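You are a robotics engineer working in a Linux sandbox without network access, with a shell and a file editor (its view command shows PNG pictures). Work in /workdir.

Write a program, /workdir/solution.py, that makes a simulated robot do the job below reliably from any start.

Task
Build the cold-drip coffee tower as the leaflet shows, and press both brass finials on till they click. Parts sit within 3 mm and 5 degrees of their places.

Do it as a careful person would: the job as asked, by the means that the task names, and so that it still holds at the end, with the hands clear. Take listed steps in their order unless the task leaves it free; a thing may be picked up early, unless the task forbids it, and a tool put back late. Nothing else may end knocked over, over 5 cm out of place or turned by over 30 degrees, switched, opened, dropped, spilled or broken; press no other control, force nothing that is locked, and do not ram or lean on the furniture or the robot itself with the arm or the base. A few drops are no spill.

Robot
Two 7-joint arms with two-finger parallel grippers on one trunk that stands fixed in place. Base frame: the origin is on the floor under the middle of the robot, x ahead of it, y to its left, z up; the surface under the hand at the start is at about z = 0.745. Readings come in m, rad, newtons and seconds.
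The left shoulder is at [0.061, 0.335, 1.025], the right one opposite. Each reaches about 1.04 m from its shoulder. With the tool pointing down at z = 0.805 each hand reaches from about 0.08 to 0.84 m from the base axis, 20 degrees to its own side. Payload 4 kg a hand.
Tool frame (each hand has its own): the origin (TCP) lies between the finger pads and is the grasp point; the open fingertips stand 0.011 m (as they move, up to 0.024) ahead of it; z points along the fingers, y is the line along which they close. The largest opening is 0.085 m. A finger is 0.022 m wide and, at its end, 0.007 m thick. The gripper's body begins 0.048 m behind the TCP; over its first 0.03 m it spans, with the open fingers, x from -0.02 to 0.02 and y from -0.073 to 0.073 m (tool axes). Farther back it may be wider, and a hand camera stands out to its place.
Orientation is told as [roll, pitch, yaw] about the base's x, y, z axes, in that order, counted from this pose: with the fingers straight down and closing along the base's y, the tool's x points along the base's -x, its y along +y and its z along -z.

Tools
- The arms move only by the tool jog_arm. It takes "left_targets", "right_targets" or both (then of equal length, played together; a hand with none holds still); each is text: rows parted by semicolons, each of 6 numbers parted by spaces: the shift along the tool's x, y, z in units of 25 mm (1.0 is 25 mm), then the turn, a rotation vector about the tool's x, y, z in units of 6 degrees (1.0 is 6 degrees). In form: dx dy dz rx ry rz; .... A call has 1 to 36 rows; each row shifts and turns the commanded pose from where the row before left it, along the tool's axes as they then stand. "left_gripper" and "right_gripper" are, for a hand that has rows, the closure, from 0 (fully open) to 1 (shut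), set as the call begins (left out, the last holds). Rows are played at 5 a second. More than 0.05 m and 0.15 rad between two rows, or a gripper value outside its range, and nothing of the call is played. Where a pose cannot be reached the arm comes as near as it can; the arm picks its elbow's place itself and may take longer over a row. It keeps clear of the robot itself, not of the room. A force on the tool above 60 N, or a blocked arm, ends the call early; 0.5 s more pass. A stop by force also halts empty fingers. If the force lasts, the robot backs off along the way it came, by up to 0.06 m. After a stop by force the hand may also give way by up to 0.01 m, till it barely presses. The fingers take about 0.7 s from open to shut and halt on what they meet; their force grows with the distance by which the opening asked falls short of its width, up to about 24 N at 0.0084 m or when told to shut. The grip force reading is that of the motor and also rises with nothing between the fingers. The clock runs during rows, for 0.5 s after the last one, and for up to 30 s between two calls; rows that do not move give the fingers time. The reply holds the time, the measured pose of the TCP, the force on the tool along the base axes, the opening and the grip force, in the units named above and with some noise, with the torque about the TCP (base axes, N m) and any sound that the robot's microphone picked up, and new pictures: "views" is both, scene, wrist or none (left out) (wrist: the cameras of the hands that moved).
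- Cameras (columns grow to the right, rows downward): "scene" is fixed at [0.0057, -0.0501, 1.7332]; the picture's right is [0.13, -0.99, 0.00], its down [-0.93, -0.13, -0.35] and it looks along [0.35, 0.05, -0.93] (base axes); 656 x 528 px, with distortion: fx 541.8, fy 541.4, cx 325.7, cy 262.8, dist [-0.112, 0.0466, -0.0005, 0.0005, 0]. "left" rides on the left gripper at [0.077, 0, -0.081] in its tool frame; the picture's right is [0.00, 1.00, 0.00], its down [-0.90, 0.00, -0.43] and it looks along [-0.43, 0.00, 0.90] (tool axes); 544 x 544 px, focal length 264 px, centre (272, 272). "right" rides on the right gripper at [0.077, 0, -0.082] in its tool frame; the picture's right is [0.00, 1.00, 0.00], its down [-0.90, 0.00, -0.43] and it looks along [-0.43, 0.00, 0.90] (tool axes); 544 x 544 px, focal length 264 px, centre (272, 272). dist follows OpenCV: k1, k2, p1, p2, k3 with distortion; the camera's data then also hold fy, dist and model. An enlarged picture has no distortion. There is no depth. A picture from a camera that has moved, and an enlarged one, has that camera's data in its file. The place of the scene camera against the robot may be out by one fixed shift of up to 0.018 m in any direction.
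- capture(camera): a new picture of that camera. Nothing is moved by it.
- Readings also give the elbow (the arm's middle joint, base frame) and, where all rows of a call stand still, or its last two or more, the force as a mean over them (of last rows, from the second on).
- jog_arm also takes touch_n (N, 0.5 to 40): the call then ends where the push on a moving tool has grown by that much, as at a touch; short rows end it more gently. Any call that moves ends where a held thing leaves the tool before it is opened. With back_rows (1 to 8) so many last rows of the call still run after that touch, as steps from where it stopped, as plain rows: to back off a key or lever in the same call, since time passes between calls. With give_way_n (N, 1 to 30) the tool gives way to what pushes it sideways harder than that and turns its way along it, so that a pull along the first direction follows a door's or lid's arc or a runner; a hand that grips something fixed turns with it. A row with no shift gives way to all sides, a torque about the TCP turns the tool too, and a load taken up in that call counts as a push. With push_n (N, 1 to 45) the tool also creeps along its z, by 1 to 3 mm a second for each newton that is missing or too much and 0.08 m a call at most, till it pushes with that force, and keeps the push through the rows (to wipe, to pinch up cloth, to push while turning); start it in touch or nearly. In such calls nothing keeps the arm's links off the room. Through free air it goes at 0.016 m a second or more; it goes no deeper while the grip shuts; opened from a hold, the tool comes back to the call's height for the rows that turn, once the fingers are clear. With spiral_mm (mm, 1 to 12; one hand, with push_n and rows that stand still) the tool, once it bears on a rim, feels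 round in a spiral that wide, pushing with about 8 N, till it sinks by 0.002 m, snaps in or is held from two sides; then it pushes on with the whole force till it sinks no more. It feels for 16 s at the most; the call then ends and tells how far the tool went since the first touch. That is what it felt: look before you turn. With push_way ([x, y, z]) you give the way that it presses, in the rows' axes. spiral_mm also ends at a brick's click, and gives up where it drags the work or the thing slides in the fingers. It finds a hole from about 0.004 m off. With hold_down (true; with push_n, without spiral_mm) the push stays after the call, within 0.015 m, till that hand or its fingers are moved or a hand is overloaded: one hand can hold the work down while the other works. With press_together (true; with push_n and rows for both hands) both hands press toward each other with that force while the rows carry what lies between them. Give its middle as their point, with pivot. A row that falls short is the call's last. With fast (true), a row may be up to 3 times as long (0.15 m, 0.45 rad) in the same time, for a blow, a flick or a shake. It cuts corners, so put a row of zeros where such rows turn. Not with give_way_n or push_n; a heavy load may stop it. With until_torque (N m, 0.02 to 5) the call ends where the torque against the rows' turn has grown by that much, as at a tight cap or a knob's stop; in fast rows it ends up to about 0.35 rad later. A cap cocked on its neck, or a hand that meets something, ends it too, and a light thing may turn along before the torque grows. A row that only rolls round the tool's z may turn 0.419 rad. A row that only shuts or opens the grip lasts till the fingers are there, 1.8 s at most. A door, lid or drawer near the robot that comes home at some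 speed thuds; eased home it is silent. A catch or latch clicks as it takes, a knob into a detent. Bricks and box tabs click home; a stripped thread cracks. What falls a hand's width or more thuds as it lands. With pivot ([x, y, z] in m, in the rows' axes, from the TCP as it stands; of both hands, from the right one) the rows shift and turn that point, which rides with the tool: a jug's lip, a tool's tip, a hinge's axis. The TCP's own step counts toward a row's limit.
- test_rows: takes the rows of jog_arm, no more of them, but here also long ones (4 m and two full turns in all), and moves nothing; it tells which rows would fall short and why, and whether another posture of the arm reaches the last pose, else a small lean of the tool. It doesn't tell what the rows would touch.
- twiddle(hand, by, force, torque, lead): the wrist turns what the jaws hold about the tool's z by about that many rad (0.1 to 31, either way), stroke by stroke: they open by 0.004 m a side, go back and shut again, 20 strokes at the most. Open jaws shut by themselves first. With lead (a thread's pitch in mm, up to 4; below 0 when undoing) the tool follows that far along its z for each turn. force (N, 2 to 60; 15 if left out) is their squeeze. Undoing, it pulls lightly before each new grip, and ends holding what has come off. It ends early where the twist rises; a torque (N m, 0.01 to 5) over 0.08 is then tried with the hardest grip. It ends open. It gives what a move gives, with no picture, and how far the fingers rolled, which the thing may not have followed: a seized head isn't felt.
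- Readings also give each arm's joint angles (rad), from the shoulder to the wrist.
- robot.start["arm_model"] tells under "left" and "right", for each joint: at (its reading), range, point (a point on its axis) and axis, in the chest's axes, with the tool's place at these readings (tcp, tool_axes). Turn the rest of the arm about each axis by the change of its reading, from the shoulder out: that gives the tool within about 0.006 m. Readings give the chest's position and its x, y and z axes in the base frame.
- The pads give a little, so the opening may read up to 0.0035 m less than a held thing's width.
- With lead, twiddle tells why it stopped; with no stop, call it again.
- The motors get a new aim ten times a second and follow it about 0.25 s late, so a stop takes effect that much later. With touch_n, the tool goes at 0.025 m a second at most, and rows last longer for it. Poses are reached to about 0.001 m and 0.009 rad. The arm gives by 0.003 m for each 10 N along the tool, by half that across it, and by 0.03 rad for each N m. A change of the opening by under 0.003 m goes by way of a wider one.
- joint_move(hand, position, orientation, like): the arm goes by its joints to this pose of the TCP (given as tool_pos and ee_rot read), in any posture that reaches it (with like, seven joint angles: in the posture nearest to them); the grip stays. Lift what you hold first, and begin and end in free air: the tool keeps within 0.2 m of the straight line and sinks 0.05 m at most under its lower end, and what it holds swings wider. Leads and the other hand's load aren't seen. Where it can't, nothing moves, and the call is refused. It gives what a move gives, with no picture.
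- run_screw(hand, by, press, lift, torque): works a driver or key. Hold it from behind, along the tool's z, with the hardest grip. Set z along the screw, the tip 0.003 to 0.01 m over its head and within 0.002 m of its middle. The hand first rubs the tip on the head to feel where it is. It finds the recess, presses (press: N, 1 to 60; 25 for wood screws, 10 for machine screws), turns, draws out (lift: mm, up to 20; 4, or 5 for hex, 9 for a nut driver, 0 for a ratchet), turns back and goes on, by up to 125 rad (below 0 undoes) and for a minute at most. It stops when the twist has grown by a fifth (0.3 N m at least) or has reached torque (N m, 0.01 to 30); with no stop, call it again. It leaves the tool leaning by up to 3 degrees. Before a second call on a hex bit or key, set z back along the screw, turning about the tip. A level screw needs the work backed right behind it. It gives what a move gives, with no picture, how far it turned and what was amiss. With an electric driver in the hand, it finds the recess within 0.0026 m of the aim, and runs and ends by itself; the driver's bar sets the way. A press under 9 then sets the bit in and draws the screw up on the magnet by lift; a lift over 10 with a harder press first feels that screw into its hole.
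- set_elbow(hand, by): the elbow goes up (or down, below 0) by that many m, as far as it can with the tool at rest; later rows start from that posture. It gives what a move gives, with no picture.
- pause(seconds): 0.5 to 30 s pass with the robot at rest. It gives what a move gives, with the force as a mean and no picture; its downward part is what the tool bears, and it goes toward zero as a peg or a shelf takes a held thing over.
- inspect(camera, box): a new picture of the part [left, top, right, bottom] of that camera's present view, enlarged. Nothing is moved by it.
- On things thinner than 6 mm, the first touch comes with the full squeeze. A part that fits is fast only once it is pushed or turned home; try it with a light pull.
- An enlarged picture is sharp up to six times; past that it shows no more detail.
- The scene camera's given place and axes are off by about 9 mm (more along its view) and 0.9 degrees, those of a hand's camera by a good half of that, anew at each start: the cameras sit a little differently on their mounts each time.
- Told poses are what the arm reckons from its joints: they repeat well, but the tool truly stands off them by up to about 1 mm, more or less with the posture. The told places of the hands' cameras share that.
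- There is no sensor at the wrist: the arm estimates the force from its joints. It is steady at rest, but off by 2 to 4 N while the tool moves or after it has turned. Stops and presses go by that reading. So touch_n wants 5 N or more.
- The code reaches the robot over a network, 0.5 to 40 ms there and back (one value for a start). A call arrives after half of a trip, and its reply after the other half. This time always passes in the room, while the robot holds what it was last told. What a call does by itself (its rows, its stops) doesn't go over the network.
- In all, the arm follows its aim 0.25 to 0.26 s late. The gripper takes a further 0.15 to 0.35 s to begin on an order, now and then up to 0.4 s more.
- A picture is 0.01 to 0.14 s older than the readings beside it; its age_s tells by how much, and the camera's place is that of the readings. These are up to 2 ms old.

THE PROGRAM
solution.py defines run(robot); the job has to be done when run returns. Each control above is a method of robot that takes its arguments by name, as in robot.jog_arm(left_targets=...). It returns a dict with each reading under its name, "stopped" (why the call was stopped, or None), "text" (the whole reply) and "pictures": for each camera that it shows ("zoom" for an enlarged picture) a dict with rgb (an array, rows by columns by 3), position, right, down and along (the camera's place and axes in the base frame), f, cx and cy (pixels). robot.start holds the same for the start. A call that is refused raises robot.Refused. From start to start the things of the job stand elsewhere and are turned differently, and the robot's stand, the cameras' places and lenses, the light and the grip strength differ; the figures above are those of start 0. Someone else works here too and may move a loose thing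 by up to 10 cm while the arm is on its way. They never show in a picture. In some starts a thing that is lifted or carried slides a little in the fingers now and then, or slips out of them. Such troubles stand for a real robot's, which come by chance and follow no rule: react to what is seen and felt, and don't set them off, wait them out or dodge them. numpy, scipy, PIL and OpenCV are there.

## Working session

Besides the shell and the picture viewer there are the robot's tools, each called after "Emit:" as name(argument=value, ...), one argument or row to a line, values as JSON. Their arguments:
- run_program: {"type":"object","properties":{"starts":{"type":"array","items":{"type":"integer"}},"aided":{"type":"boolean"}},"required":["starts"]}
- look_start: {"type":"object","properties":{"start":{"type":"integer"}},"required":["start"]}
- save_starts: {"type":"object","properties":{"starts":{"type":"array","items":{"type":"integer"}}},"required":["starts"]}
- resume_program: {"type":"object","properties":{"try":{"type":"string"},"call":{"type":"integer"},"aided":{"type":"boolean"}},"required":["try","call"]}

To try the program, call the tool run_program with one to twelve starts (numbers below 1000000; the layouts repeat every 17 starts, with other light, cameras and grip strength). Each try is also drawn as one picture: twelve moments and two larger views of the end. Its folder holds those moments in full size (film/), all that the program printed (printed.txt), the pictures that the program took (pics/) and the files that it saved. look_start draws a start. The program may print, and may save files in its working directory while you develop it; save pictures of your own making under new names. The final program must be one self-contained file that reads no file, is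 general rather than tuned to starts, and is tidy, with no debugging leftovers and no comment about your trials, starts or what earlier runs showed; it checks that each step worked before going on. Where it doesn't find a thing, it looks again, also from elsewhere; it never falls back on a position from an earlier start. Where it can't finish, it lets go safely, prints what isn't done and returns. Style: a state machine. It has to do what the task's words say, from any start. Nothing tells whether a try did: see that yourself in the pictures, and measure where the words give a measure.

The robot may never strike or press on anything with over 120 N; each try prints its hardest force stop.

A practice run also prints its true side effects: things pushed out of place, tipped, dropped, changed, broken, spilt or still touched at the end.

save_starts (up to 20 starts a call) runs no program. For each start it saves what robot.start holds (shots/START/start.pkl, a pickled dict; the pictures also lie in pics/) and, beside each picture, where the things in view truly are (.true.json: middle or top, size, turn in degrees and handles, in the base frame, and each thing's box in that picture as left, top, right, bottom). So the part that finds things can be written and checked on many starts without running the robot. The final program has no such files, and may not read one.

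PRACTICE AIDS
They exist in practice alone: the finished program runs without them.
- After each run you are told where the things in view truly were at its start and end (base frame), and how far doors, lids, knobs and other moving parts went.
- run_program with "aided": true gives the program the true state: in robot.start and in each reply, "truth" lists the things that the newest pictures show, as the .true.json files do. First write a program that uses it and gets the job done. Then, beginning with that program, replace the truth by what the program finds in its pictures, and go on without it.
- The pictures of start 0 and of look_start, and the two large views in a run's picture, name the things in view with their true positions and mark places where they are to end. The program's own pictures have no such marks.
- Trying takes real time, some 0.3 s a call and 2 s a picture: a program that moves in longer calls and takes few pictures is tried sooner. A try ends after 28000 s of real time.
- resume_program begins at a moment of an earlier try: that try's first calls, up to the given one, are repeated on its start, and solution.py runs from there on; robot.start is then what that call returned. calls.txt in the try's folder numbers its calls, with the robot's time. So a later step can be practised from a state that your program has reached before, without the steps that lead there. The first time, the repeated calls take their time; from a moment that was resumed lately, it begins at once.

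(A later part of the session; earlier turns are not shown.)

```bash
cd /workdir && cut -c1-170 runs/014_start17/log.txt | grep -v "identify"; cat /tmp/o1
```

```text
    0 WAKE call 0
   21 ORIENT call 6
   50   calibrate 0.67 [446.4 -24.7 756.7]
   65   calibrate 0.73 [445.8 -24.3 757. ]
   83   calibrate 0.72 [447.  -19.6 758.6]
  101   calibrate 0.64 [446.9 -21.2 758.8]
  101 SURVEY call 80
  101   search cpu 28 10 ['carafe', 'short brew cylinder', 'drip spreader', 'brass finial', 'brass finial', 'tall water tank', 'tank lid'] [('carafe', [0.508, 0.277, 0.81
  101 PLAN 0 carafe [0.508, 0.277, 0.808] left (45.0, True) cost 4.2 -104/44 29/45 bearers 1 cpu 3 call 80
  144   confirm True [ 0.2 -0.8  0. ] err [1.1 1.9 0.7] tilt 0/0
  148   confirm True [ 0.2 -0.8 -0. ] err [1.1 1.9 0.7] tilt 0/0
  171   gauge #23 slid [ -1.4  -1.  -10.1] 0.6 deg drift [2.2 2.4 0.6] to go [ -1.5  -1.3 -20.4] err [-3.4 -1.9 -9.8] tilt 1/0
  172   gauge #24 slid [-1.1 -0.9 -0.4] 0.1 deg drift [2.4 2.6 0.4] to go [-1.3 -0.2 -8.9] err [ -2.6  -2.2 -10.1] tilt 0/0
  178   down [-0.7 -0.5 -8.9] F [ 1.6 -1.3  1.3] open 58.4 NO TOUCH
  181   misfit carafe [25] 0.32 [ 0.2 -0.7 -0.1] 1.3 err [0.4 2.2 1.4] tilt 0/0
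  181 PLAN 1 long dark pillar [0.491, 0.137, 0.833] right (52.5, True) cost 3.5 120/52 -15/52 bearers 1 cpu 6 call 115
  204   confirm True [-0.4  1.6 -0.1] err [1.  3.3 0.7] tilt 0/0
  208   confirm True [-0.4  1.7 -0.2] err [1.  3.4 0.7] tilt 0/0
  225   gauge #29 slid [-2.7  0.3  1.2] 0.2 deg drift [1.5 2.7 0.4] to go [  2.3  -3.9 -43.1] err [-1.3 -0.3  1. ] tilt 0/0
  227   gauge #30 slid [-2.7  0.5  1.3] 0.1 deg drift [1.6 2.4 0.1] to go [ -1.1   0.5 -19.2] err [-1.  -0.8  0.6] tilt 1/1
  234   down [ 0.1  0.6 -0.2] F [-0.2  0.6  0.7] open 23.6 
  238   misfit long dark pillar [31] 0.34 [-0.9  0.4 -1.4] 0.9 err [1.4 2.2 1.4] tilt 0/0
  238 PLAN 2 long dark pillar [0.491, 0.199, 0.833] left (30.0, True) cost 3.9 -89/29 -90/29 bearers 1 cpu 5 call 149
  258   escape right
  272   confirm True [ 0.5 -1.8  0. ] err [1.3 2.2 0.7] tilt 0/0
  276   confirm True [ 0.5 -1.8  0. ] err [1.3 2.2 0.7] tilt 0/0
  289   gauge #35 slid [-0.2  0.3  0.9] 0.1 deg drift [0.6 0.2 0.2] to go [ -0.8  -1.7 -42.7] err [0.3 1.5 1. ] tilt 1/1
  291   gauge #36 slid [0.3 0.3 1.2] 0.1 deg drift [0.3 0.3 0.5] to go [ -0.5  -0.5 -21.3] err [0.3 2.4 1.2] tilt 1/1
  298   down [0.3 0.2 0.9] F [-1.8  0.7  1.7] open 24.0 
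  302   misfit long dark pillar [37] 0.21 [-0.1 -0.6 -1.2] 0.3 err [1.3 2.2 1.4] tilt 0/0
  302 PLAN 3 tower shelf [0.285, 0.102, 0.774] right (15.0, True) cost 2.0 90/14 89/15 bearers 2 cpu 2 call 175
  318   confirm True [0.5 0.2 0. ] err [0.7 2.1 0.2] tilt 0/0
  322   confirm True [0.6 0.2 0.1] err [0.7 2.1 0.3] tilt 0/0
  334   gauge #41 slid [ 0.8 -0.2  0.6] 0.1 deg drift [ 0.2 -0.4  0.4] to go [ -0.6   0.7 -52.2] err [0.8 0.9 1.7] tilt 0/0
  336   gauge #42 slid [ 0.9 -0.1  0.9] 0.1 deg drift [ 0.  -0.3  0.2] to go [ -0.   -0.1 -31. ] err [1.4 1.6 1.8] tilt 0/0
  345   down [ 0.2 -1.8  1.2] F [-1.4  1.5 -0.7] open 56.0 
  348   misfit tower shelf [43] 0.38 [-0.1 -1.1  1. ] 0.1 err [1.4 2.2 0.9] tilt 0/0
  348 PLAN 4 short brew cylinder [0.365, 0.337, 0.782] left (15.0, True) cost 3.6 104/14 -120/14 bearers 1 cpu 4 call 204
  366   confirm True [ 0.5 -0.   0.1] err [0.6 2.5 0.3] tilt 0/0
  372   confirm True [ 0.6 -0.   0.1] err [0.6 2.5 0.3] tilt 0/0
  395   gauge #47 slid [0.3 0.5 1.1] 0.1 deg drift [0.2 1.4 0.5] to go [ -0.1  -2.4 -49.7] err [0.2 1.4 2.1] tilt 0/1
  397   gauge #48 slid [0.2 0.5 1.3] 0.0 deg drift [0.3 1.4 0.2] to go [ -0.1  -0.7 -27.1] err [0.1 0.6 1.8] tilt 0/0
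  405   down [-0.5 -1.4  1.5] F [-1.2 -0.3 -0.6] open 51.6 
  409   misfit short brew cylinder [49] 0.46 [-0.8 -0.9  1.4] 0.4 err [2.4 3.2 0.9] tilt 0/0
  409 PLAN 5 drip spreader [0.372, 0.221, 0.77] left (7.5, True) cost 6.1 89/7 -150/7 bearers 1 cpu 8 call 240
  430   confirm True [-0.1  1.   0. ] err [1.1 2.2 0.2] tilt 0/0
  436   confirm True [-0.1  1.   0. ] err [1.1 2.2 0.2] tilt 0/0
  460   gauge #53 slid [0.1 0.3 2. ] 0.1 deg drift [ 1.4  2.9 -0.5] to go [ -0.8  -3.2 -33.3] err [1.7 0.4 2.7] tilt 0/0
  462   gauge #54 slid [0.8 0.7 0.8] 0.4 deg drift [ 1.2  2.6 -0.3] to go [ 0.7  0.3 -8.7] err [1.7 1.4 1. ] tilt 1/0
  467   down [-0.1 -0.2 -1.4] F [1.8 0.  1.9] open 14.0 
  470   misfit drip spreader [55] 0.35 [-0.7 -0.8 -0. ] 0.4 err [2.4 4.2 1.9] tilt 0/0
  470 PLAN 6 short pale pillar [0.492, -0.243, 0.82] right (37.5, True) cost 3.4 75/37 89/37 bearers 1 cpu 28 call 274
  513   confirm True [-0.2  0.4 -0.3] err [2.  2.2 0.2] tilt 0/0
  517   confirm True [-0.2  0.3 -0.3] err [1.9 2.2 0.2] tilt 0/0
  530   gauge #59 slid [ 0.4 -0.6  0.6] 0.4 deg drift [ 0.2  0.9 -0.8] to go [  0.5  -0.7 -40.9] err [0.8 1.2 1.7] tilt 1/0
  532   gauge #60 slid [ 0.6 -0.7  0.6] 0.4 deg drift [ 0.1  1.1 -1.3] to go [  0.3   0.2 -19. ] err [1.1 0.9 1.2] tilt 0/1
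  539   down [ 0.1  0.1 -1. ] F [-0.3  0.8  1.9] open 23.6 
  543   misfit short pale pillar [61] 0.92 [ 0.1 -2.8  1.6] 0.3 err [1.4 2.2 0.9] tilt 0/0
  543 PLAN 7 short pale pillar [0.492, -0.182, 0.82] right (52.5, True) cost 2.7 120/52 89/52 bearers 1 cpu 13 call 303
  561   confirm True [-0.5 -1.1  0. ] err [1.7 1.7 0.2] tilt 0/0
  565   confirm True [-0.5 -1.1  0. ] err [1.7 1.7 0.2] tilt 0/0
  577   gauge #65 slid [ 0.7 -1.   1.2] 0.1 deg drift [-0.4  1.3  0.7] to go [ -0.4  -0.2 -43. ] err [2.1 1.1 1.2] tilt 0/0
  580   gauge #66 slid [ 0.6 -1.   1.3] 0.1 deg drift [-0.4  1.6  0.6] to go [  0.5   1.  -20.5] err [2.3 0.6 1.8] tilt 0/0
  586   down [-0.1  0.6  1.1] F [ 0.7 -0.2  1. ] open 23.6 
  590   misfit short pale pillar [67] 0.45 [-0.1 -0.5  1.4] 0.1 err [1.3 2.2 0.9] tilt 0/0
  590 PLAN 8 tower shelf [0.285, -0.148, 0.774] left (15.0, True) cost 2.9 -89/14 -90/14 bearers 2 cpu 1 call 326
  606   confirm True [ 1.3 -0.7 -0.1] err [1.2 1.1 0.2] tilt 0/0
  610   confirm True [ 1.3 -0.7  0.1] err [1.2 1.1 0.3] tilt 0/0
  622   gauge #71 slid [0.1 0.1 1.4] 0.7 deg drift [-0.2  1.   0.8] to go [ -0.1  -0.6 -53.5] err [0.6 1.  2.6] tilt 1/0
  625   gauge #72 slid [0.1 0.3 1.2] 0.7 deg drift [-0.1  1.1  0.8] to go [ -0.3  -0.4 -30.1] err [-0.3  1.6  2.3] tilt 0/1
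  634   down [-0.   1.1  1.9] F [ 0.6 -1.4  1. ] open 56.0 
  637   misfit tower shelf [73] 0.46 [0.5 0.8 1.4] 0.2 err [0.4 1.2 0.9] tilt 0/0
  637 PLAN 9 brass finial [0.569, -0.296, 0.758] right (30.0, True) cost 4.7 120/29 104/30 bearers 2 cpu 23 call 355
  675   confirm True [-0.1  1.   0. ] err [1.9 2.2 0.7] tilt 0/0
  681   confirm True [-0.1  1.   0. ] err [1.9 2.2 0.7] tilt 0/0
  698   gauge #77 slid [1.  0.1 0.9] 0.1 deg drift [-0.3  0.1  0.8] to go [ -0.4  -0.1 -41.9] err [1.1 1.2 1.6] tilt 0/0
  700   gauge #78 slid [ 1.3 -0.1  1. ] 0.1 deg drift [-0.6  0.2  0.8] to go [  0.8   0.1 -19.8] err [1.2 1.9 2.4] tilt 0/0
  707     heard: snap
  707   down [ 0.5 -0.7  2. ] F [1.6 0.8 1.2] open 21.6 
  707 PRESS call 385
  711   misfit brass finial [79] 0.37 [-0.4 -0.8  1.1] 0.2 err [1.4 2.2 0.4] tilt 0/0
  711 PLAN 10 brass finial [0.553, -0.255, 0.758] right (0.0, True) cost 5.3 1/0 29/0 bearers 2 cpu 12 call 389
  733   confirm True [ 0.6 -0.2  0. ] err [2.4 1.9 0.7] tilt 0/0
  740   confirm True [ 0.6 -0.2  0. ] err [2.4 1.9 0.7] tilt 0/0
  754   gauge #83 slid [ 0.4 -0.   1. ] 0.1 deg drift [ 1.4  0.7 -0.3] to go [ -1.6   0.  -42. ] err [-0.5  0.4  1.7] tilt 0/0
  756   gauge #84 slid [0.4 0.2 0.8] 0.1 deg drift [ 1.5  0.7 -0.4] to go [  0.7  -0.3 -20.1] err [-0.8 -0.1  0.9] tilt 1/1
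  763     heard: snap
  763   down [ 0.5 -0.8  0. ] F [ 0.4 -1.8 -0.3] open 21.6 
  763 PRESS call 412
  768   misfit brass finial [85] 0.25 [-0.4 -0.3  0.7] 0.3 err [1.3 2.2 0.4] tilt 0/0
  768 PLAN 11 tall water tank [0.561, -0.092, 0.805] right (60.0, True) cost 3.0 104/60 104/60 bearers 1 cpu 4 call 416
  780   confirm True [ 0.6 -0.2  0.1] err [2.2 2.4 0.8] tilt 0/0
  786 >>> Setback: the tall water tank is no longer where it was
  786 RECOVER call 428
  816   misfit brass finial [89, 90, 91, 92] 0.16 [-0.3 -0.3  0.5] 0.7 err [1.3 2.2 0.4] tilt 0/0
  816   misfit brass finial [89, 90, 91, 92] 0.18 [-0.5 -0.2  0.6] 0.4 err [1.4 2.2 0.4] tilt 0/0
  816   misfit drip spreader [89, 90, 91, 92] 0.61 [-0.7 -1.7 -0.4] 0.9 err [2.4 3.2 1.9] tilt 0/0
  816   misfit carafe [89, 90, 91, 92] 0.28 [ 0.7 -0.2  0.1] 1.1 err [0.4 2.2 1.4] tilt 0/0
  816 SURVEY call 451
  856   search cpu 7 8 ['tall water tank'] [('tall water tank', [0.618, -0.075, 0.777], 91)]
  856 PLAN 11 tall water tank [0.618, -0.075, 0.775] left (82.5, False) cost 11.2 16/7 -120/82 bearers 1 cpu 6 call 490
  882   confirm True [ 0.5 -0.4  0.1] err [2.3 1.7 0.3] tilt 90/90
  889   confirm True [ 0.6 -0.4  0.1] err [2.3 1.7 0.3] tilt 90/90
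  907   escape left
  921   gauge #104 slid [1.8 1.5 0.2] 0.9 deg drift [-1.7 -0.4  1.7] to go [ -0.6  -1.4 -49.7] err [ 2.5  2.8 -0.5] tilt 1/0
  924   gauge #105 slid [1.2 0.7 0.5] 0.2 deg drift [-1.7  0.1  1.3] to go [  0.8   0.9 -27.4] err [2.5 1.4 0.5] tilt 1/1
  933   down [0.2 0.9 0.6] F [ 0.9  0.7 -1.1] open 58.8 
  936   misfit tall water tank [106] 0.53 [1.4 0.8 0.3] 1.0 err [-0.6  1.2  1.4] tilt 0/0
  936 PLAN 12 tank lid [0.439, -0.341, 0.767] right (7.5, True) cost 6.0 29/7 44/7 bearers 1 cpu 6 call 524
  954   confirm True [-0.7 -0.2 -0. ] err [1.8 1.4 0.7] tilt 0/0
  960   confirm True [-0.7 -0.2  0. ] err [1.8 1.3 0.7] tilt 0/0
  976   gauge #110 slid [ 0.1 -0.2  0.9] 0.0 deg drift [-0.4  0.2  0.5] to go [ -0.2   0.2 -33.7] err [-0.1 -0.1  1.7] tilt 1/0
  979   gauge #111 slid [ 0.1 -0.1  1.1] 0.0 deg drift [-0.2  0.5  0.4] to go [ -0.2   0.1 -12.2] err [-0.4  0.7  1.2] tilt 1/0
  984   down [ 0.1 -0.1  1. ] F [-0.2 -0.8  0.1] open 59.6 
  987   misfit tank lid [112] 0.24 [0.7 0.2 0. ] 0.5 err [-0.6  1.2  1.4] tilt 0/0
  987 PLAN 13 drip valve rod [0.286, -0.314, 0.816] right (45.0, False) cost 6.6 150/44 89/45 bearers 2 cpu 5 call 555
 1000   confirm True [ 0.7  0.7 -0.2] err [2.  1.8 0.2] tilt 0/0
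 1011   confirm True [ 0.6  0.8 -0.2] err [1.8 1.9 0.2] tilt 0/0
 1034   gauge #116 slid [-1.8 -0.4  0.7] 1.0 deg drift [ 1.6 -1.9 -1.5] to go [   0.4    1.4 -120.5] err [-0.8  6.1  2.9] tilt 1/1
 1036   gauge #117 slid [-1.7  2.1  0.4] 0.4 deg drift [ 0.2 -1.2 -1.9] to go [  1.   -1.5 -99.7] err [-1.1  8.5  2.8] tilt 1/1
 1040   down [ 0.   0.1 95.3] F [ 1.5 -1.8  0.9] open 17.6 
 1042   gauge #118 slid [-1.5  0.9  0.3] 0.3 deg drift [ 0.3 -1.1 -1.6] to go [  -0.1    0.7 -100.4] err [-0.8  6.9  1.8] tilt 1/1
 1045   down [ 0.2 -0.  95.6] F [0.1 0.  0.8] open 17.6 
 1047   gauge #119 slid [-1.6  1.1  0. ] 0.3 deg drift [ 0.3 -1.2 -1.5] to go [ -0.1  -0.2 -99.9] err [-1.2  7.6  2.3] tilt 0/1
 1061   down [-0.3  1.6 -0.8] F [ 0.8  0.3 -0.3] open 17.6 
 1065   misfit drip valve rod [120] 0.45 [-0.1  1.3 -0.8] 0.7 err [0.4 3.2 0.9] tilt 0/0
 1065 VERIFY call 601
 1090   misfit drip valve rod [121, 122, 123, 124] 0.33 [ 0.4 -0.9  0.5] 0.3 err [0.4 3.2 0.9] tilt 0/0
 1090   misfit brass finial [121, 122, 123, 124] 0.24 [-0.3  0.2 -0.1] 1.7 err [1.3 2.2 0.4] tilt 0/0
 1090   misfit brass finial [121, 122, 123, 124] 0.23 [-0.7 -0.   0.3] 1.3 err [1.4 2.2 0.4] tilt 0/0
 1090   misfit drip spreader [121, 122, 123, 124] 0.66 [-0.9 -1.8  0.2] 1.3 err [2.4 3.2 1.9] tilt 0/0
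 1090   misfit carafe [121, 122, 123, 124] 0.43 [ 0.7 -0.2  1.3] 1.4 err [0.4 2.2 1.4] tilt 0/0
 1090 FINISH call 623
 1098 >>> The tower is built and both finials clicked.
 1098 END calls 627 shots 125 cpu 281
The tower is built and both finials clicked.
layout 13 robot 702 s calls 367 cpu 154 parts 14
     escape right in overlook from [0.41 0.04 0.91] -44/52
        onward -0.046
     finial r (135.0, True) 10.6 115/45>-120/45 DETOUR tilt 90 t38
     finial r (90.0, False) 10.4 60/0>90/90  t3
The tower is built and both finials clicked.
layout 14 robot 694 s calls 369 cpu 140 parts 14
     escape right in overlook from [0.39 0.06 0.91] -15/52
        onward -0.055
     escape right in overlook from [ 0.44 -0.07  0.98] 89/45
        onward 0.079
     finial l (7.5, True) 15.8 -2/7>-90/7  t21
The tower is built and both finials clicked.
layout 16 robot 714 s calls 384 cpu 92 parts 14
     finial r (97.5, False) 14.8 -135/13>90/97  t2
     tank r (82.5, True) 11.0 95/7>119/82  t2
     lid r (60.0, False) 9.3 176/45>105/59  t5
The tower is built and both finials clicked.
layout 4 robot 623 s calls 308 cpu 135 parts 14
     escape right in carry from [ 0.61 -0.28  0.82] 138/29
        onward 0.085
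   SHORT right
   SHORT right
The tower is built and both finials clicked.
layout 9 robot 638 s calls 335 cpu 132 parts 14
     finial r (75.0, True) 11.4 -177/14>90/75  t3
     tank r (82.5, True) 7.5 157/7>59/82  t2
     escape right in carry from [ 0.71 -0.45  0.82] 157/7
        onward 0.014
     rod r (45.0, False) 7.0 135/45>75/45  t7
The tower is built and both finials clicked.
layout 0 robot 665 s calls 347 cpu 138 parts 14
     escape right in overlook from [0.4  0.07 0.91] -30/45
        onward -0.038
The tower is built and both finials clicked.
layout 11 robot 639 s calls 336 cpu 140 parts 14
     finial r (67.5, True) 10.3 -3/21>75/67  t6
     rod r (45.0, False) 7.3 -75/45>59/45  t9
```

```bash
cd /workdir && ls && wc -l src/*.py exp/*.py && ls runs && cat build.sh
```

```text
build.sh
exp
mont.py
pics
runs
shots
solution.py
src
start0
truthlib.py
   160 src/a_geometry.py
   152 src/b_parts.py
   181 src/c_arm.py
   217 src/d_views.py
   247 src/e_detect.py
   186 src/f_world.py
   230 src/g_search.py
   204 src/h_grasps.py
   105 src/i_hand.py
   400 src/j_job.py
    16 exp/acc.py
    18 exp/aid.py
    55 exp/asm1.py
    62 exp/asm2.py
    31 exp/base0.py
    18 exp/calib.py
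    10 exp/close.py
     7 exp/data.py
    34 exp/dev.py
    60 exp/dims.py
    11 exp/finger.py
    47 exp/gather.py
    40 exp/gather2.py
   611 exp/gather_v1.py
    84 exp/hooks.py
    31 exp/iktest.py
    17 exp/ortho.py
    28 exp/plantest.py
    24 exp/sets.py
    93 exp/sim.py
    10 exp/slides.py
  3389 total
002_start12
003_start7
003_start9
004_start7
005_start0
005_start16
006_start13
006_start16
007_start4
008_start13
008_start16
009_start7
010_start14
010_start24
010_start41
010_start6
011_start10
011_start11
011_start17
011_start35
011_start5
011_start53
011_start71
011_start89
011_start9
012_start17
013_start17
013_start35
013_start5
013_start53
013_start71
014_start17
#!/bin/bash
# usage: build.sh [extra files]  -> solution.py
cat src/*.py "$@" > solution.py
```

```bash
cd /workdir && cat src/j_job.py
```

```text
# ---------------------------------------------------------------- the job

# Views of the table, round by round, for the left arm (the right one's mirror them):
# the target's place from the board's middle, then heading, lean and distance.
TABLE_VIEWS = [
    [(0.02, 0.42, 0, 0, 0.46), (0.05, 0.36, 0, 40, 0.46), (0.02, 0.22, 0, 10, 0.46), (0.05, 0.10, -30, 30, 0.46)],
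    [(0.25, 0.45, 0, 20, 0.42), (0.22, 0.15, -60, 30, 0.42), (-0.08, 0.48, 45, 10, 0.36), (-0.08, 0.16, -90, 10, 0.36)],
    [(0.12, 0.52, -45, 0, 0.34), (0.14, 0.28, -90, 20, 0.34), (-0.1, 0.32, -60, 0, 0.34), (0.0, 0.06, -120, 20, 0.38)]]
FOOT_VIEWS = [(-30, 40, 0.33), (-105, 30, 0.31), (-120, 0, 0.29), (30, 10, 0.29)]
# Where a part that does not go in is tried next: across and along the fingers' closing line.
FEELERS = [(0, 0), (0, 0), (0.0018, 0), (-0.0018, 0), (0, 0.0018), (0, -0.0018), (0.0035, 0), (-0.0035, 0)]
MOST_SETBACKS, MOST_ATTEMPTS = 14, 9


class Job:
    """The state machine. Each state is a method that gives the next state; a Setback leads to recover."""

    def __init__(self, robot):
        self.robot = robot
        left, right = Arm(robot, 'left'), Arm(robot, 'right')
        self.hands = [Hand(left, right), Hand(right, left)]
        self.world = self.transfer = self.step = self.bearers = None
        self.done, self.barred, self.attempts = {}, set(), dict.fromkeys(STEPS, 0)
        self.unclicked, self.setbacks, self.verified = set(), 0, False

    def run(self):
        state = self.wake
        while state:
            try:
                state = state()
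            except (Setback, self.robot.Refused) as trouble:
                print(f'Setback: {trouble}')
                self.setbacks += 1
                state = self.recover if self.setbacks <= MOST_SETBACKS else self.finish

    # ---- helpers

    def berth(self, step):
        return Berth(self.world.foot.pose @ frame((0, step.across / 1000, step.height / 1000)), step.depth / 1000)

    def source(self, thing):
        """The berth from which a loose thing is taken; in the stand and in the tower it has a way to rise."""
        depths = [step.depth / 1000 for step in STEPS if step.kind is thing.kind and
                  (np.linalg.norm(thing.pose[:3, 3] - self.berth(step).pose[:3, 3]) < step.depth / 1000 + 0.01 or
                   (step.kind is VALVE and thing.pose[2, 2] > 0.9))]
        return Berth(thing.pose, max(depths, default=0.015))

    def fixtures(self):
        return [self.world.foot, self.world.board] + self.world.parts(built=True)

    def call_up(self, hand):
        """Clears the way for one hand by sending the other home."""
        for other in self.hands:
            if other is not hand:
                other.go_home()

    def tour(self, hand, stops, radius):
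        """Views from each stop (target, heading, lean, distance) that the hand can get to."""
        self.call_up(hand)
        return [hand.shoot(ring(target[:2], radius, target[2], 0.05)[0])
                for target, heading, lean, distance in stops if hand.face(target, hand.arm.side * heading, lean, distance)]

    def table_views(self, turn_number):
        views = []
        for hand in self.hands:
            stops = [(place(self.world.board.pose, (x, hand.arm.side * y, 0.015)), *wish) for x, y, *wish in TABLE_VIEWS[turn_number]]
            views += self.tour(hand, stops, 0.29)
        return views

    def tower_views(self):
        built, views = self.world.parts(built=True), []
        top = max(thing.pose[2, 3] + thing.kind.height for thing in built)
        target = np.array([*self.world.foot.pose[:2, 3], (top + self.world.foot.pose[2, 3]) / 2])
        for hand in self.hands:
            self.call_up(hand)
            for heading, lean in ((-25, 70), (-60, 50)):
                if hand.face(target, hand.arm.side * heading, lean, 0.4):
                    views.append(hand.shoot(np.vstack([place(thing.pose, thing.kind.skin) for thing in [self.world.foot, *built]])))
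                    anchor(views[-1], self.fixtures())
        return views

    def bearers_of(self, step):
        """The foot and the parts of earlier steps that the part of this step rests on."""
        thing = Thing(step.kind, self.berth(step).pose)
        earlier = [self.world.foot] + [self.done[other] for other in STEPS[:STEPS.index(step)] if other in self.done]
        return [lower for lower in earlier if overlap(thing, lower.solids()) > -0.002]

    def unbuild(self, step, pose=None):
        """Marks a step as not done; its part counts as loose at the pose, or else as lost."""
        thing = self.done.pop(step)
        thing.built = False
        if pose is None:
            self.world.things.remove(thing)
        else:
            thing.pose = pose

    def audit(self, views):
        """Undoes, from the top down, the steps whose parts are no longer in their places."""
        for step in reversed([step for step in STEPS if step in self.done]):
            thing = self.done[step]
            if not any(thing in self.bearers_of(other) for other in self.done):
                share, pose = misfit(self.world, thing, views)
                if share > 1:
                    print(f'The {thing.kind.name} is not in its place.')
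                    self.unbuild(step, pose if share < np.inf else None)

    def missing(self):
        kinds = [step.kind for step in STEPS]
        for thing in self.world.things[3:]:
            kinds.remove(thing.kind)
        return kinds

    def take_stock(self, views):
        """Checks the loose parts against the views and looks for those that are not accounted for."""
        world = self.world
        for thing in world.parts(built=False):
            if not stays(world, thing, views):
                world.things.remove(thing)
        for kind, at in STOCK:
            thing = Thing(kind, world.board.pose @ frame(at))
            if kind in self.missing() and all(np.linalg.norm(thing.middle() - other.middle()) > 0.02 for other in world.things):
                if pinpoint(world, thing, best_views(thing.middle(), views, 5)).merit > 0.05:
                    world.things.append(thing)
        if self.missing():
            found = search(world, self.missing(), views, place(world.board.pose, grid((-0.18, 0.46), (-0.63, 0.63), TILE)))
            world.things += found
            for thing in found:
                polish(world, thing, views)
                rest(world, thing)

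    # ---- states

    def wake(self):
        """Brings both arms to the home posture, over everything on the table."""
        for hand in self.hands:
            arm = hand.arm
            arm.move([shifted(arm.aim, UP * max(0.0, 1.12 - arm.aim[2, 3]))], rest=0)
            arm.unwind()
            arm.move([shifted(arm.home, 0.04 * min(self.setbacks, 3) * np.array([(-1) ** self.setbacks, -arm.side, 1]))])
        return self.orient

    def orient(self):
        """Finds the foot, the board and the leaflet, and learns how the cameras sit on their mounts."""
        for hand in self.hands:
            hand.study_fingers()
        first = [hand.shoot() for hand in self.hands]
        world = find_fixtures(first)
        views, feet = [], []
        for hand in self.hands:
            hand.world = world
        for hand, view in zip(self.hands, first):
            stops = [(place(world.board.pose, (x, hand.arm.side * y, 0.015)), *wish) for x, y, *wish in TABLE_VIEWS[0]]
            own = [view] + self.tour(hand, stops, 0.29)
            calibrate(hand.lens, own, world)
            refit(world.leaflet, first + views + own, (), (0.03, 0.03, 0.001), (0.001, 0.001, 0.2), (0.02, 0.012, 0.008, 0.005, 0.003))
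            close = self.tour(hand, [(world.foot.middle(), *wish) for wish in FOOT_VIEWS], 0.15)
            foot, support = calibrate(hand.lens, own + close, world)
            if support < 0.4 or len(close) < 2:
                raise Setback(f'the {hand.arm.name} camera does not show the foot clearly')
            views += own
            feet.append(foot)
        world.foot.pose = between(*feet, [0.5])[0]
        world.board.pose = frame((*world.board.pose[:2, 3], world.foot.pose[2, 3] - 0.012), world.foot.pose[:3, :3])
        refit(world.board, views, world.foot.opaque(), (0.01, 0.01, 0.0002), (1e-4, 1e-4, 0.03), (0.008, 0.005, 0.003, 0.002, 0.001))
        self.world = world
        return functools.partial(self.survey, views)

    def survey(self, views=()):
        """Accounts for every part; while one is missing it looks again from other places."""
        for number in range(len(TABLE_VIEWS)):
            fresh = self.table_views(number) if number or not views else views
            for view in fresh:
                anchor(view, self.fixtures(), self.world.opaque(self.fixtures()))
            views = [*views, *fresh] if number else fresh
            self.take_stock(views)
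            if not self.missing():
                return self.plan
        print('Not found: ' + ', '.join(kind.name for kind in self.missing()))
        return self.plan

    def plan(self):
        """Picks the next step of the leaflet, and a part, a hand and a grasp for it."""
        self.step = next((step for step in STEPS if step not in self.done), None)
        if self.step is None:
            return self.verify
        self.attempts[self.step] += 1
        things = [thing for thing in self.world.parts(built=False) if thing.kind is self.step.kind]
        if not things or self.attempts[self.step] > MOST_ATTEMPTS:
            return self.finish
        goal = self.berth(self.step)
        things.sort(key=lambda thing: np.linalg.norm(thing.pose[:3, 3] - goal.pose[:3, 3]))
        if np.linalg.norm(things[0].pose[:3, 3] - goal.pose[:3, 3]) < 0.05:
            things = things[:1]
        self.transfer = cheapest_transfer(((Site(hand, thing, self.source(thing)), Site(hand, thing, goal))
                                           for thing in things for hand in self.hands), barred=self.barred)
        self.bearers = self.bearers_of(self.step)
        for thing in things:
            if self.transfer is None:
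                self.transfer, self.bearers = detour(self.hands, thing, self.source(thing), goal, self.barred), []
        if self.transfer is None:
            self.barred.clear()
            raise Setback(f'no grasp reaches the {self.step.kind.name}')
        return self.overlook

    def overlook(self):
        """Looks at the part and its neighbours from above before the hand goes down among them."""
        world, transfer = self.world, self.transfer
        hand, thing, ahead = transfer.hand, transfer.thing, transfer.take[:3, 2] + 0.01 * transfer.take[:3, 0]
        self.call_up(hand)
        hand.arm.grip(WIDEST, 1)
        if not hand.face(thing.middle(), np.degrees(np.arctan2(ahead[1], ahead[0])), 20, 0.26, thing):
            return functools.partial(self.approach, [])
        wide = hand.shoot(ring(thing.middle()[:2], 0.24, thing.middle()[2], 0.05)[0])
        anchor(wide, self.fixtures(), world.opaque(self.fixtures()))
        for other in world.parts(built=False):
            if other is not thing and np.linalg.norm(other.middle() - thing.middle()) < 0.3 and not stays(world, other, [wide]):
                if not stays(world, other, [hand.shoot(cube(other.middle(), other.kind.extent + 0.01))]):
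                    raise Setback(f'the {other.kind.name} is no longer where it was')
        close = hand.shoot(cube(thing.middle(), thing.kind.extent + 0.012))
        close.drift = wide.drift
        return functools.partial(self.approach, [close]) if self.confirm([close]) else self.plan

    def confirm(self, views):
        """Finds the part in the views; True if the planned grasp still suits it."""
        transfer = self.transfer
        thing = transfer.thing
        if identify(self.world, thing, views) < -0.03:
            self.world.things.remove(thing)
            raise Setback(f'the {thing.kind.name} is no longer where it was')
        pinpoint(self.world, thing, views[-1:])
        thing.pose = aligned(thing.kind, thing.pose, transfer.source.pose)
        shift, angle = offset(thing.kind, thing.pose, transfer.source.pose)
        return np.linalg.norm(shift[:2]) < 0.005 and abs(shift[2]) < 0.002 and angle < 6 * DEG

    def approach(self, views):
        """Brings the open hand just short of the part and looks once more."""
        transfer = self.transfer
        hand, thing = transfer.hand, transfer.thing
        hand.arm.grip(gape(thing.kind), 1)
        lifted = shifted(transfer.take, UP * (transfer.source.depth + HOVER))
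        if not hand.travel(standoff(transfer.take), [transfer.take, lifted]):
            self.barred.add((hand, thing, transfer.grasp.attitude))
            return self.plan
        view, seen = hand.shoot(cube(thing.middle(), thing.kind.extent + 0.012)), Thing(thing.kind, thing.pose)
        refit(seen, [view], self.world.opaque([thing]), (0.003, 0.003, 0.0005), 1e-3, (0.003, 0.002, 0.001, 0.0006))
        view.drift = frame((thing.middle() - seen.middle()) * bool(views))
        if not self.confirm([*views, view]):
            return self.plan
        return functools.partial(self.take, inverse(view.drift) @ thing.pose)

    def take(self, pose):
        """Grips the part, which stands at this pose for the arm, and lifts it free."""
        transfer = self.transfer
        hand, thing, arm = transfer.hand, transfer.thing, transfer.hand.arm
        take = pose @ inverse(transfer.source.pose) @ transfer.take
        arrived = arm.move([standoff(take), take], step=0.012, touch_n=12) and arm.grip(0, 5)
        if not arrived or not hand.holds(thing.kind):
            self.barred.add((hand, thing, transfer.grasp.attitude))
            arm.grip(gape(thing.kind))
            arm.move([standoff(arm.aim)], step=0.012)
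            raise Setback(f'the fingers did not close on the {thing.kind.name}')
        hand.load, hand.hold = thing, inverse(arm.pose) @ pose
        hand.hold[1, 3] -= place(hand.hold, UP * WAISTS[thing.kind].best / 1000)[1]
        transfer.source, transfer.take = Berth(thing.pose, transfer.source.depth), take
        if not arm.move([shifted(take, UP * (transfer.source.depth + HOVER))], step=0.012) or not hand.holds(thing.kind):
            raise Setback(f'the {thing.kind.name} slipped out of the fingers')
        return self.carry

    def carry(self):
        """Carries the part to a place over its berth; if there is no way, it is put back."""
        transfer = self.transfer
        hand = transfer.hand
        if not hand.travel(shifted(transfer.leave, UP * (transfer.goal.depth + HOVER)), [transfer.leave]):
            if transfer.goal is transfer.source:
                raise Setback(f'no way leads on with the {transfer.thing.kind.name}')
            return self.put_back
        return self.seat

    def put_back(self):
        transfer = self.transfer
        self.barred.add((transfer.hand, transfer.thing, transfer.grasp.attitude))
        transfer.goal, transfer.leave, self.bearers = transfer.source, transfer.take, []
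        return self.carry

    def seat(self):
        """Lowers the part into its berth by sight and touch; where it catches, it is lifted and tried a little aside."""
        transfer = self.transfer
        hand, arm, goal, kind = transfer.hand, transfer.hand.arm, transfer.goal, transfer.thing.kind
        turned = angle_between(transfer.source.pose[:3, 2], UP) > 0.1 or angle_between(goal.pose[:3, 2], UP) > 0.1
        ready, clicks = UP * (goal.depth + 0.004), arm.clicks
        self.expect_load()
        seated = hand.gauge(goal, self.bearers, 0.005 if turned else 0.002)
        for across, along in FEELERS:
            arm.move([shifted(seated, ready)], step=0.008, swing=0.04, touch_n=8)
            self.expect_load()
            lag = arm.aim[:3, 3] - arm.pose[:3, 3]
            seated = hand.gauge(goal, self.bearers, 0.002)
            closing = unit(seated[:3, 1] * (1, 1, 0))
            aim = shifted(seated, lag + along * closing + across * np.cross(closing, UP))
            arm.move([shifted(aim, ready)], rest=1)
            arm.move([shifted(aim, -UP * 0.008)], step=0.002 if kind is VALVE else 0.001, rest=0, touch_n=6)
            self.expect_load()
            left = arm.pose[2, 3] - seated[2, 3]
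            if left < max(0.003, min(0.008, goal.depth - 0.005)) or not self.bearers:
                return functools.partial(self.press, clicks) if kind is FINIAL and self.bearers else self.release
            arm.move([shifted(arm.aim, UP * max(0.003, ready[2] - left))], step=0.004, rest=0)
        return self.put_back

    def expect_load(self):
        hand, kind = self.transfer.hand, self.transfer.thing.kind
        if not hand.holds(kind):
            raise Setback(f'the {kind.name} slipped out of the fingers')

    def press(self, clicks):
        """Presses the finial on until it clicks."""
        arm = self.transfer.hand.arm
        for force in (12, 16, 20):
            if arm.clicks == clicks:
                arm.play([arm.aim] * 6, push_n=force, push_way=(-arm.aim[2, :3]).tolist())
        if arm.clicks == clicks:
            self.unclicked.add(self.step)
        else:
            self.unclicked.discard(self.step)
        arm.play([arm.aim] * 2)
        return self.release

    def release(self):
        """Opens the fingers and draws the hand back."""
        transfer = self.transfer
        hand, thing = transfer.hand, transfer.thing
        hand.arm.grip(gape(thing.kind))
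        hand.load, thing.pose = None, transfer.goal.pose
        hand.arm.move([standoff(hand.arm.aim)], step=0.012)
        if not self.bearers:
            return self.plan
        thing.built, self.done[self.step] = True, thing
        return self.check

    def check(self):
        """Looks whether the part that was just left sits in its place; in doubt, also from the sides."""
        world, hand, thing = self.world, self.transfer.hand, self.transfer.thing
        view = hand.shoot(cube(thing.middle(), thing.kind.extent + 0.03))
        anchor(view, [other for other in self.fixtures() if other is not thing], thing.opaque())
        if misfit(world, thing, [view])[0] > 1:
            self.audit(self.tower_views())
        elif self.step in self.unclicked:
            self.unbuild(self.step, thing.pose)
        return self.survey if self.missing() else self.plan

    def verify(self):
        """Looks the finished tower over from both sides."""
        self.audit(self.tower_views())
        self.verified = len(self.done) == len(STEPS)
        return self.finish if self.verified else self.survey

    def recover(self):
        """Empties the hands, takes them out of the way and finds out how things stand now."""
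        if self.world is None:
            return self.wake
        for hand in self.hands:
            if hand.load is not None and hand.holds(hand.load.kind) and self.transfer.goal is not self.transfer.source:
                return self.put_back
            self.empty(hand)
        for hand in self.hands:
            hand.go_home()
        if self.done:
            self.audit(self.tower_views())
        return self.survey

    def empty(self, hand):
        """Opens the hand; a part that it still holds is first lowered until it rests."""
        thing, arm = hand.load, hand.arm
        if thing is not None:
            if arm.opening > 0.003:
                arm.move([shifted(arm.aim, UP * (TABLE_HEIGHT - arm.aim[2, 3]))], step=0.003, touch_n=6)
            arm.grip(gape(thing.kind))
            arm.move([shifted(arm.aim, UP * 0.03 - 0.03 * arm.aim[:3, 2])], step=0.01, touch_n=12)
            self.world.things.remove(thing)
            hand.load = None

    def finish(self):
        """Lets go, takes the hands clear and tells how the job stands."""
        for hand in self.hands if self.world else ():
            try:
                self.empty(hand)
                hand.go_home()
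            except (Setback, self.robot.Refused) as trouble:
                print(f'The {hand.arm.name} hand did not get home: {trouble}')
        undone = [step.kind.name for step in STEPS if step not in self.done]
        if undone:
            print('Not done: ' + ', '.join(undone))
        else:
            print('The tower is built and both finials clicked.' if self.verified else 'The tower is built, but not checked.')
        return None


def run(robot):
    Job(robot).run()
```

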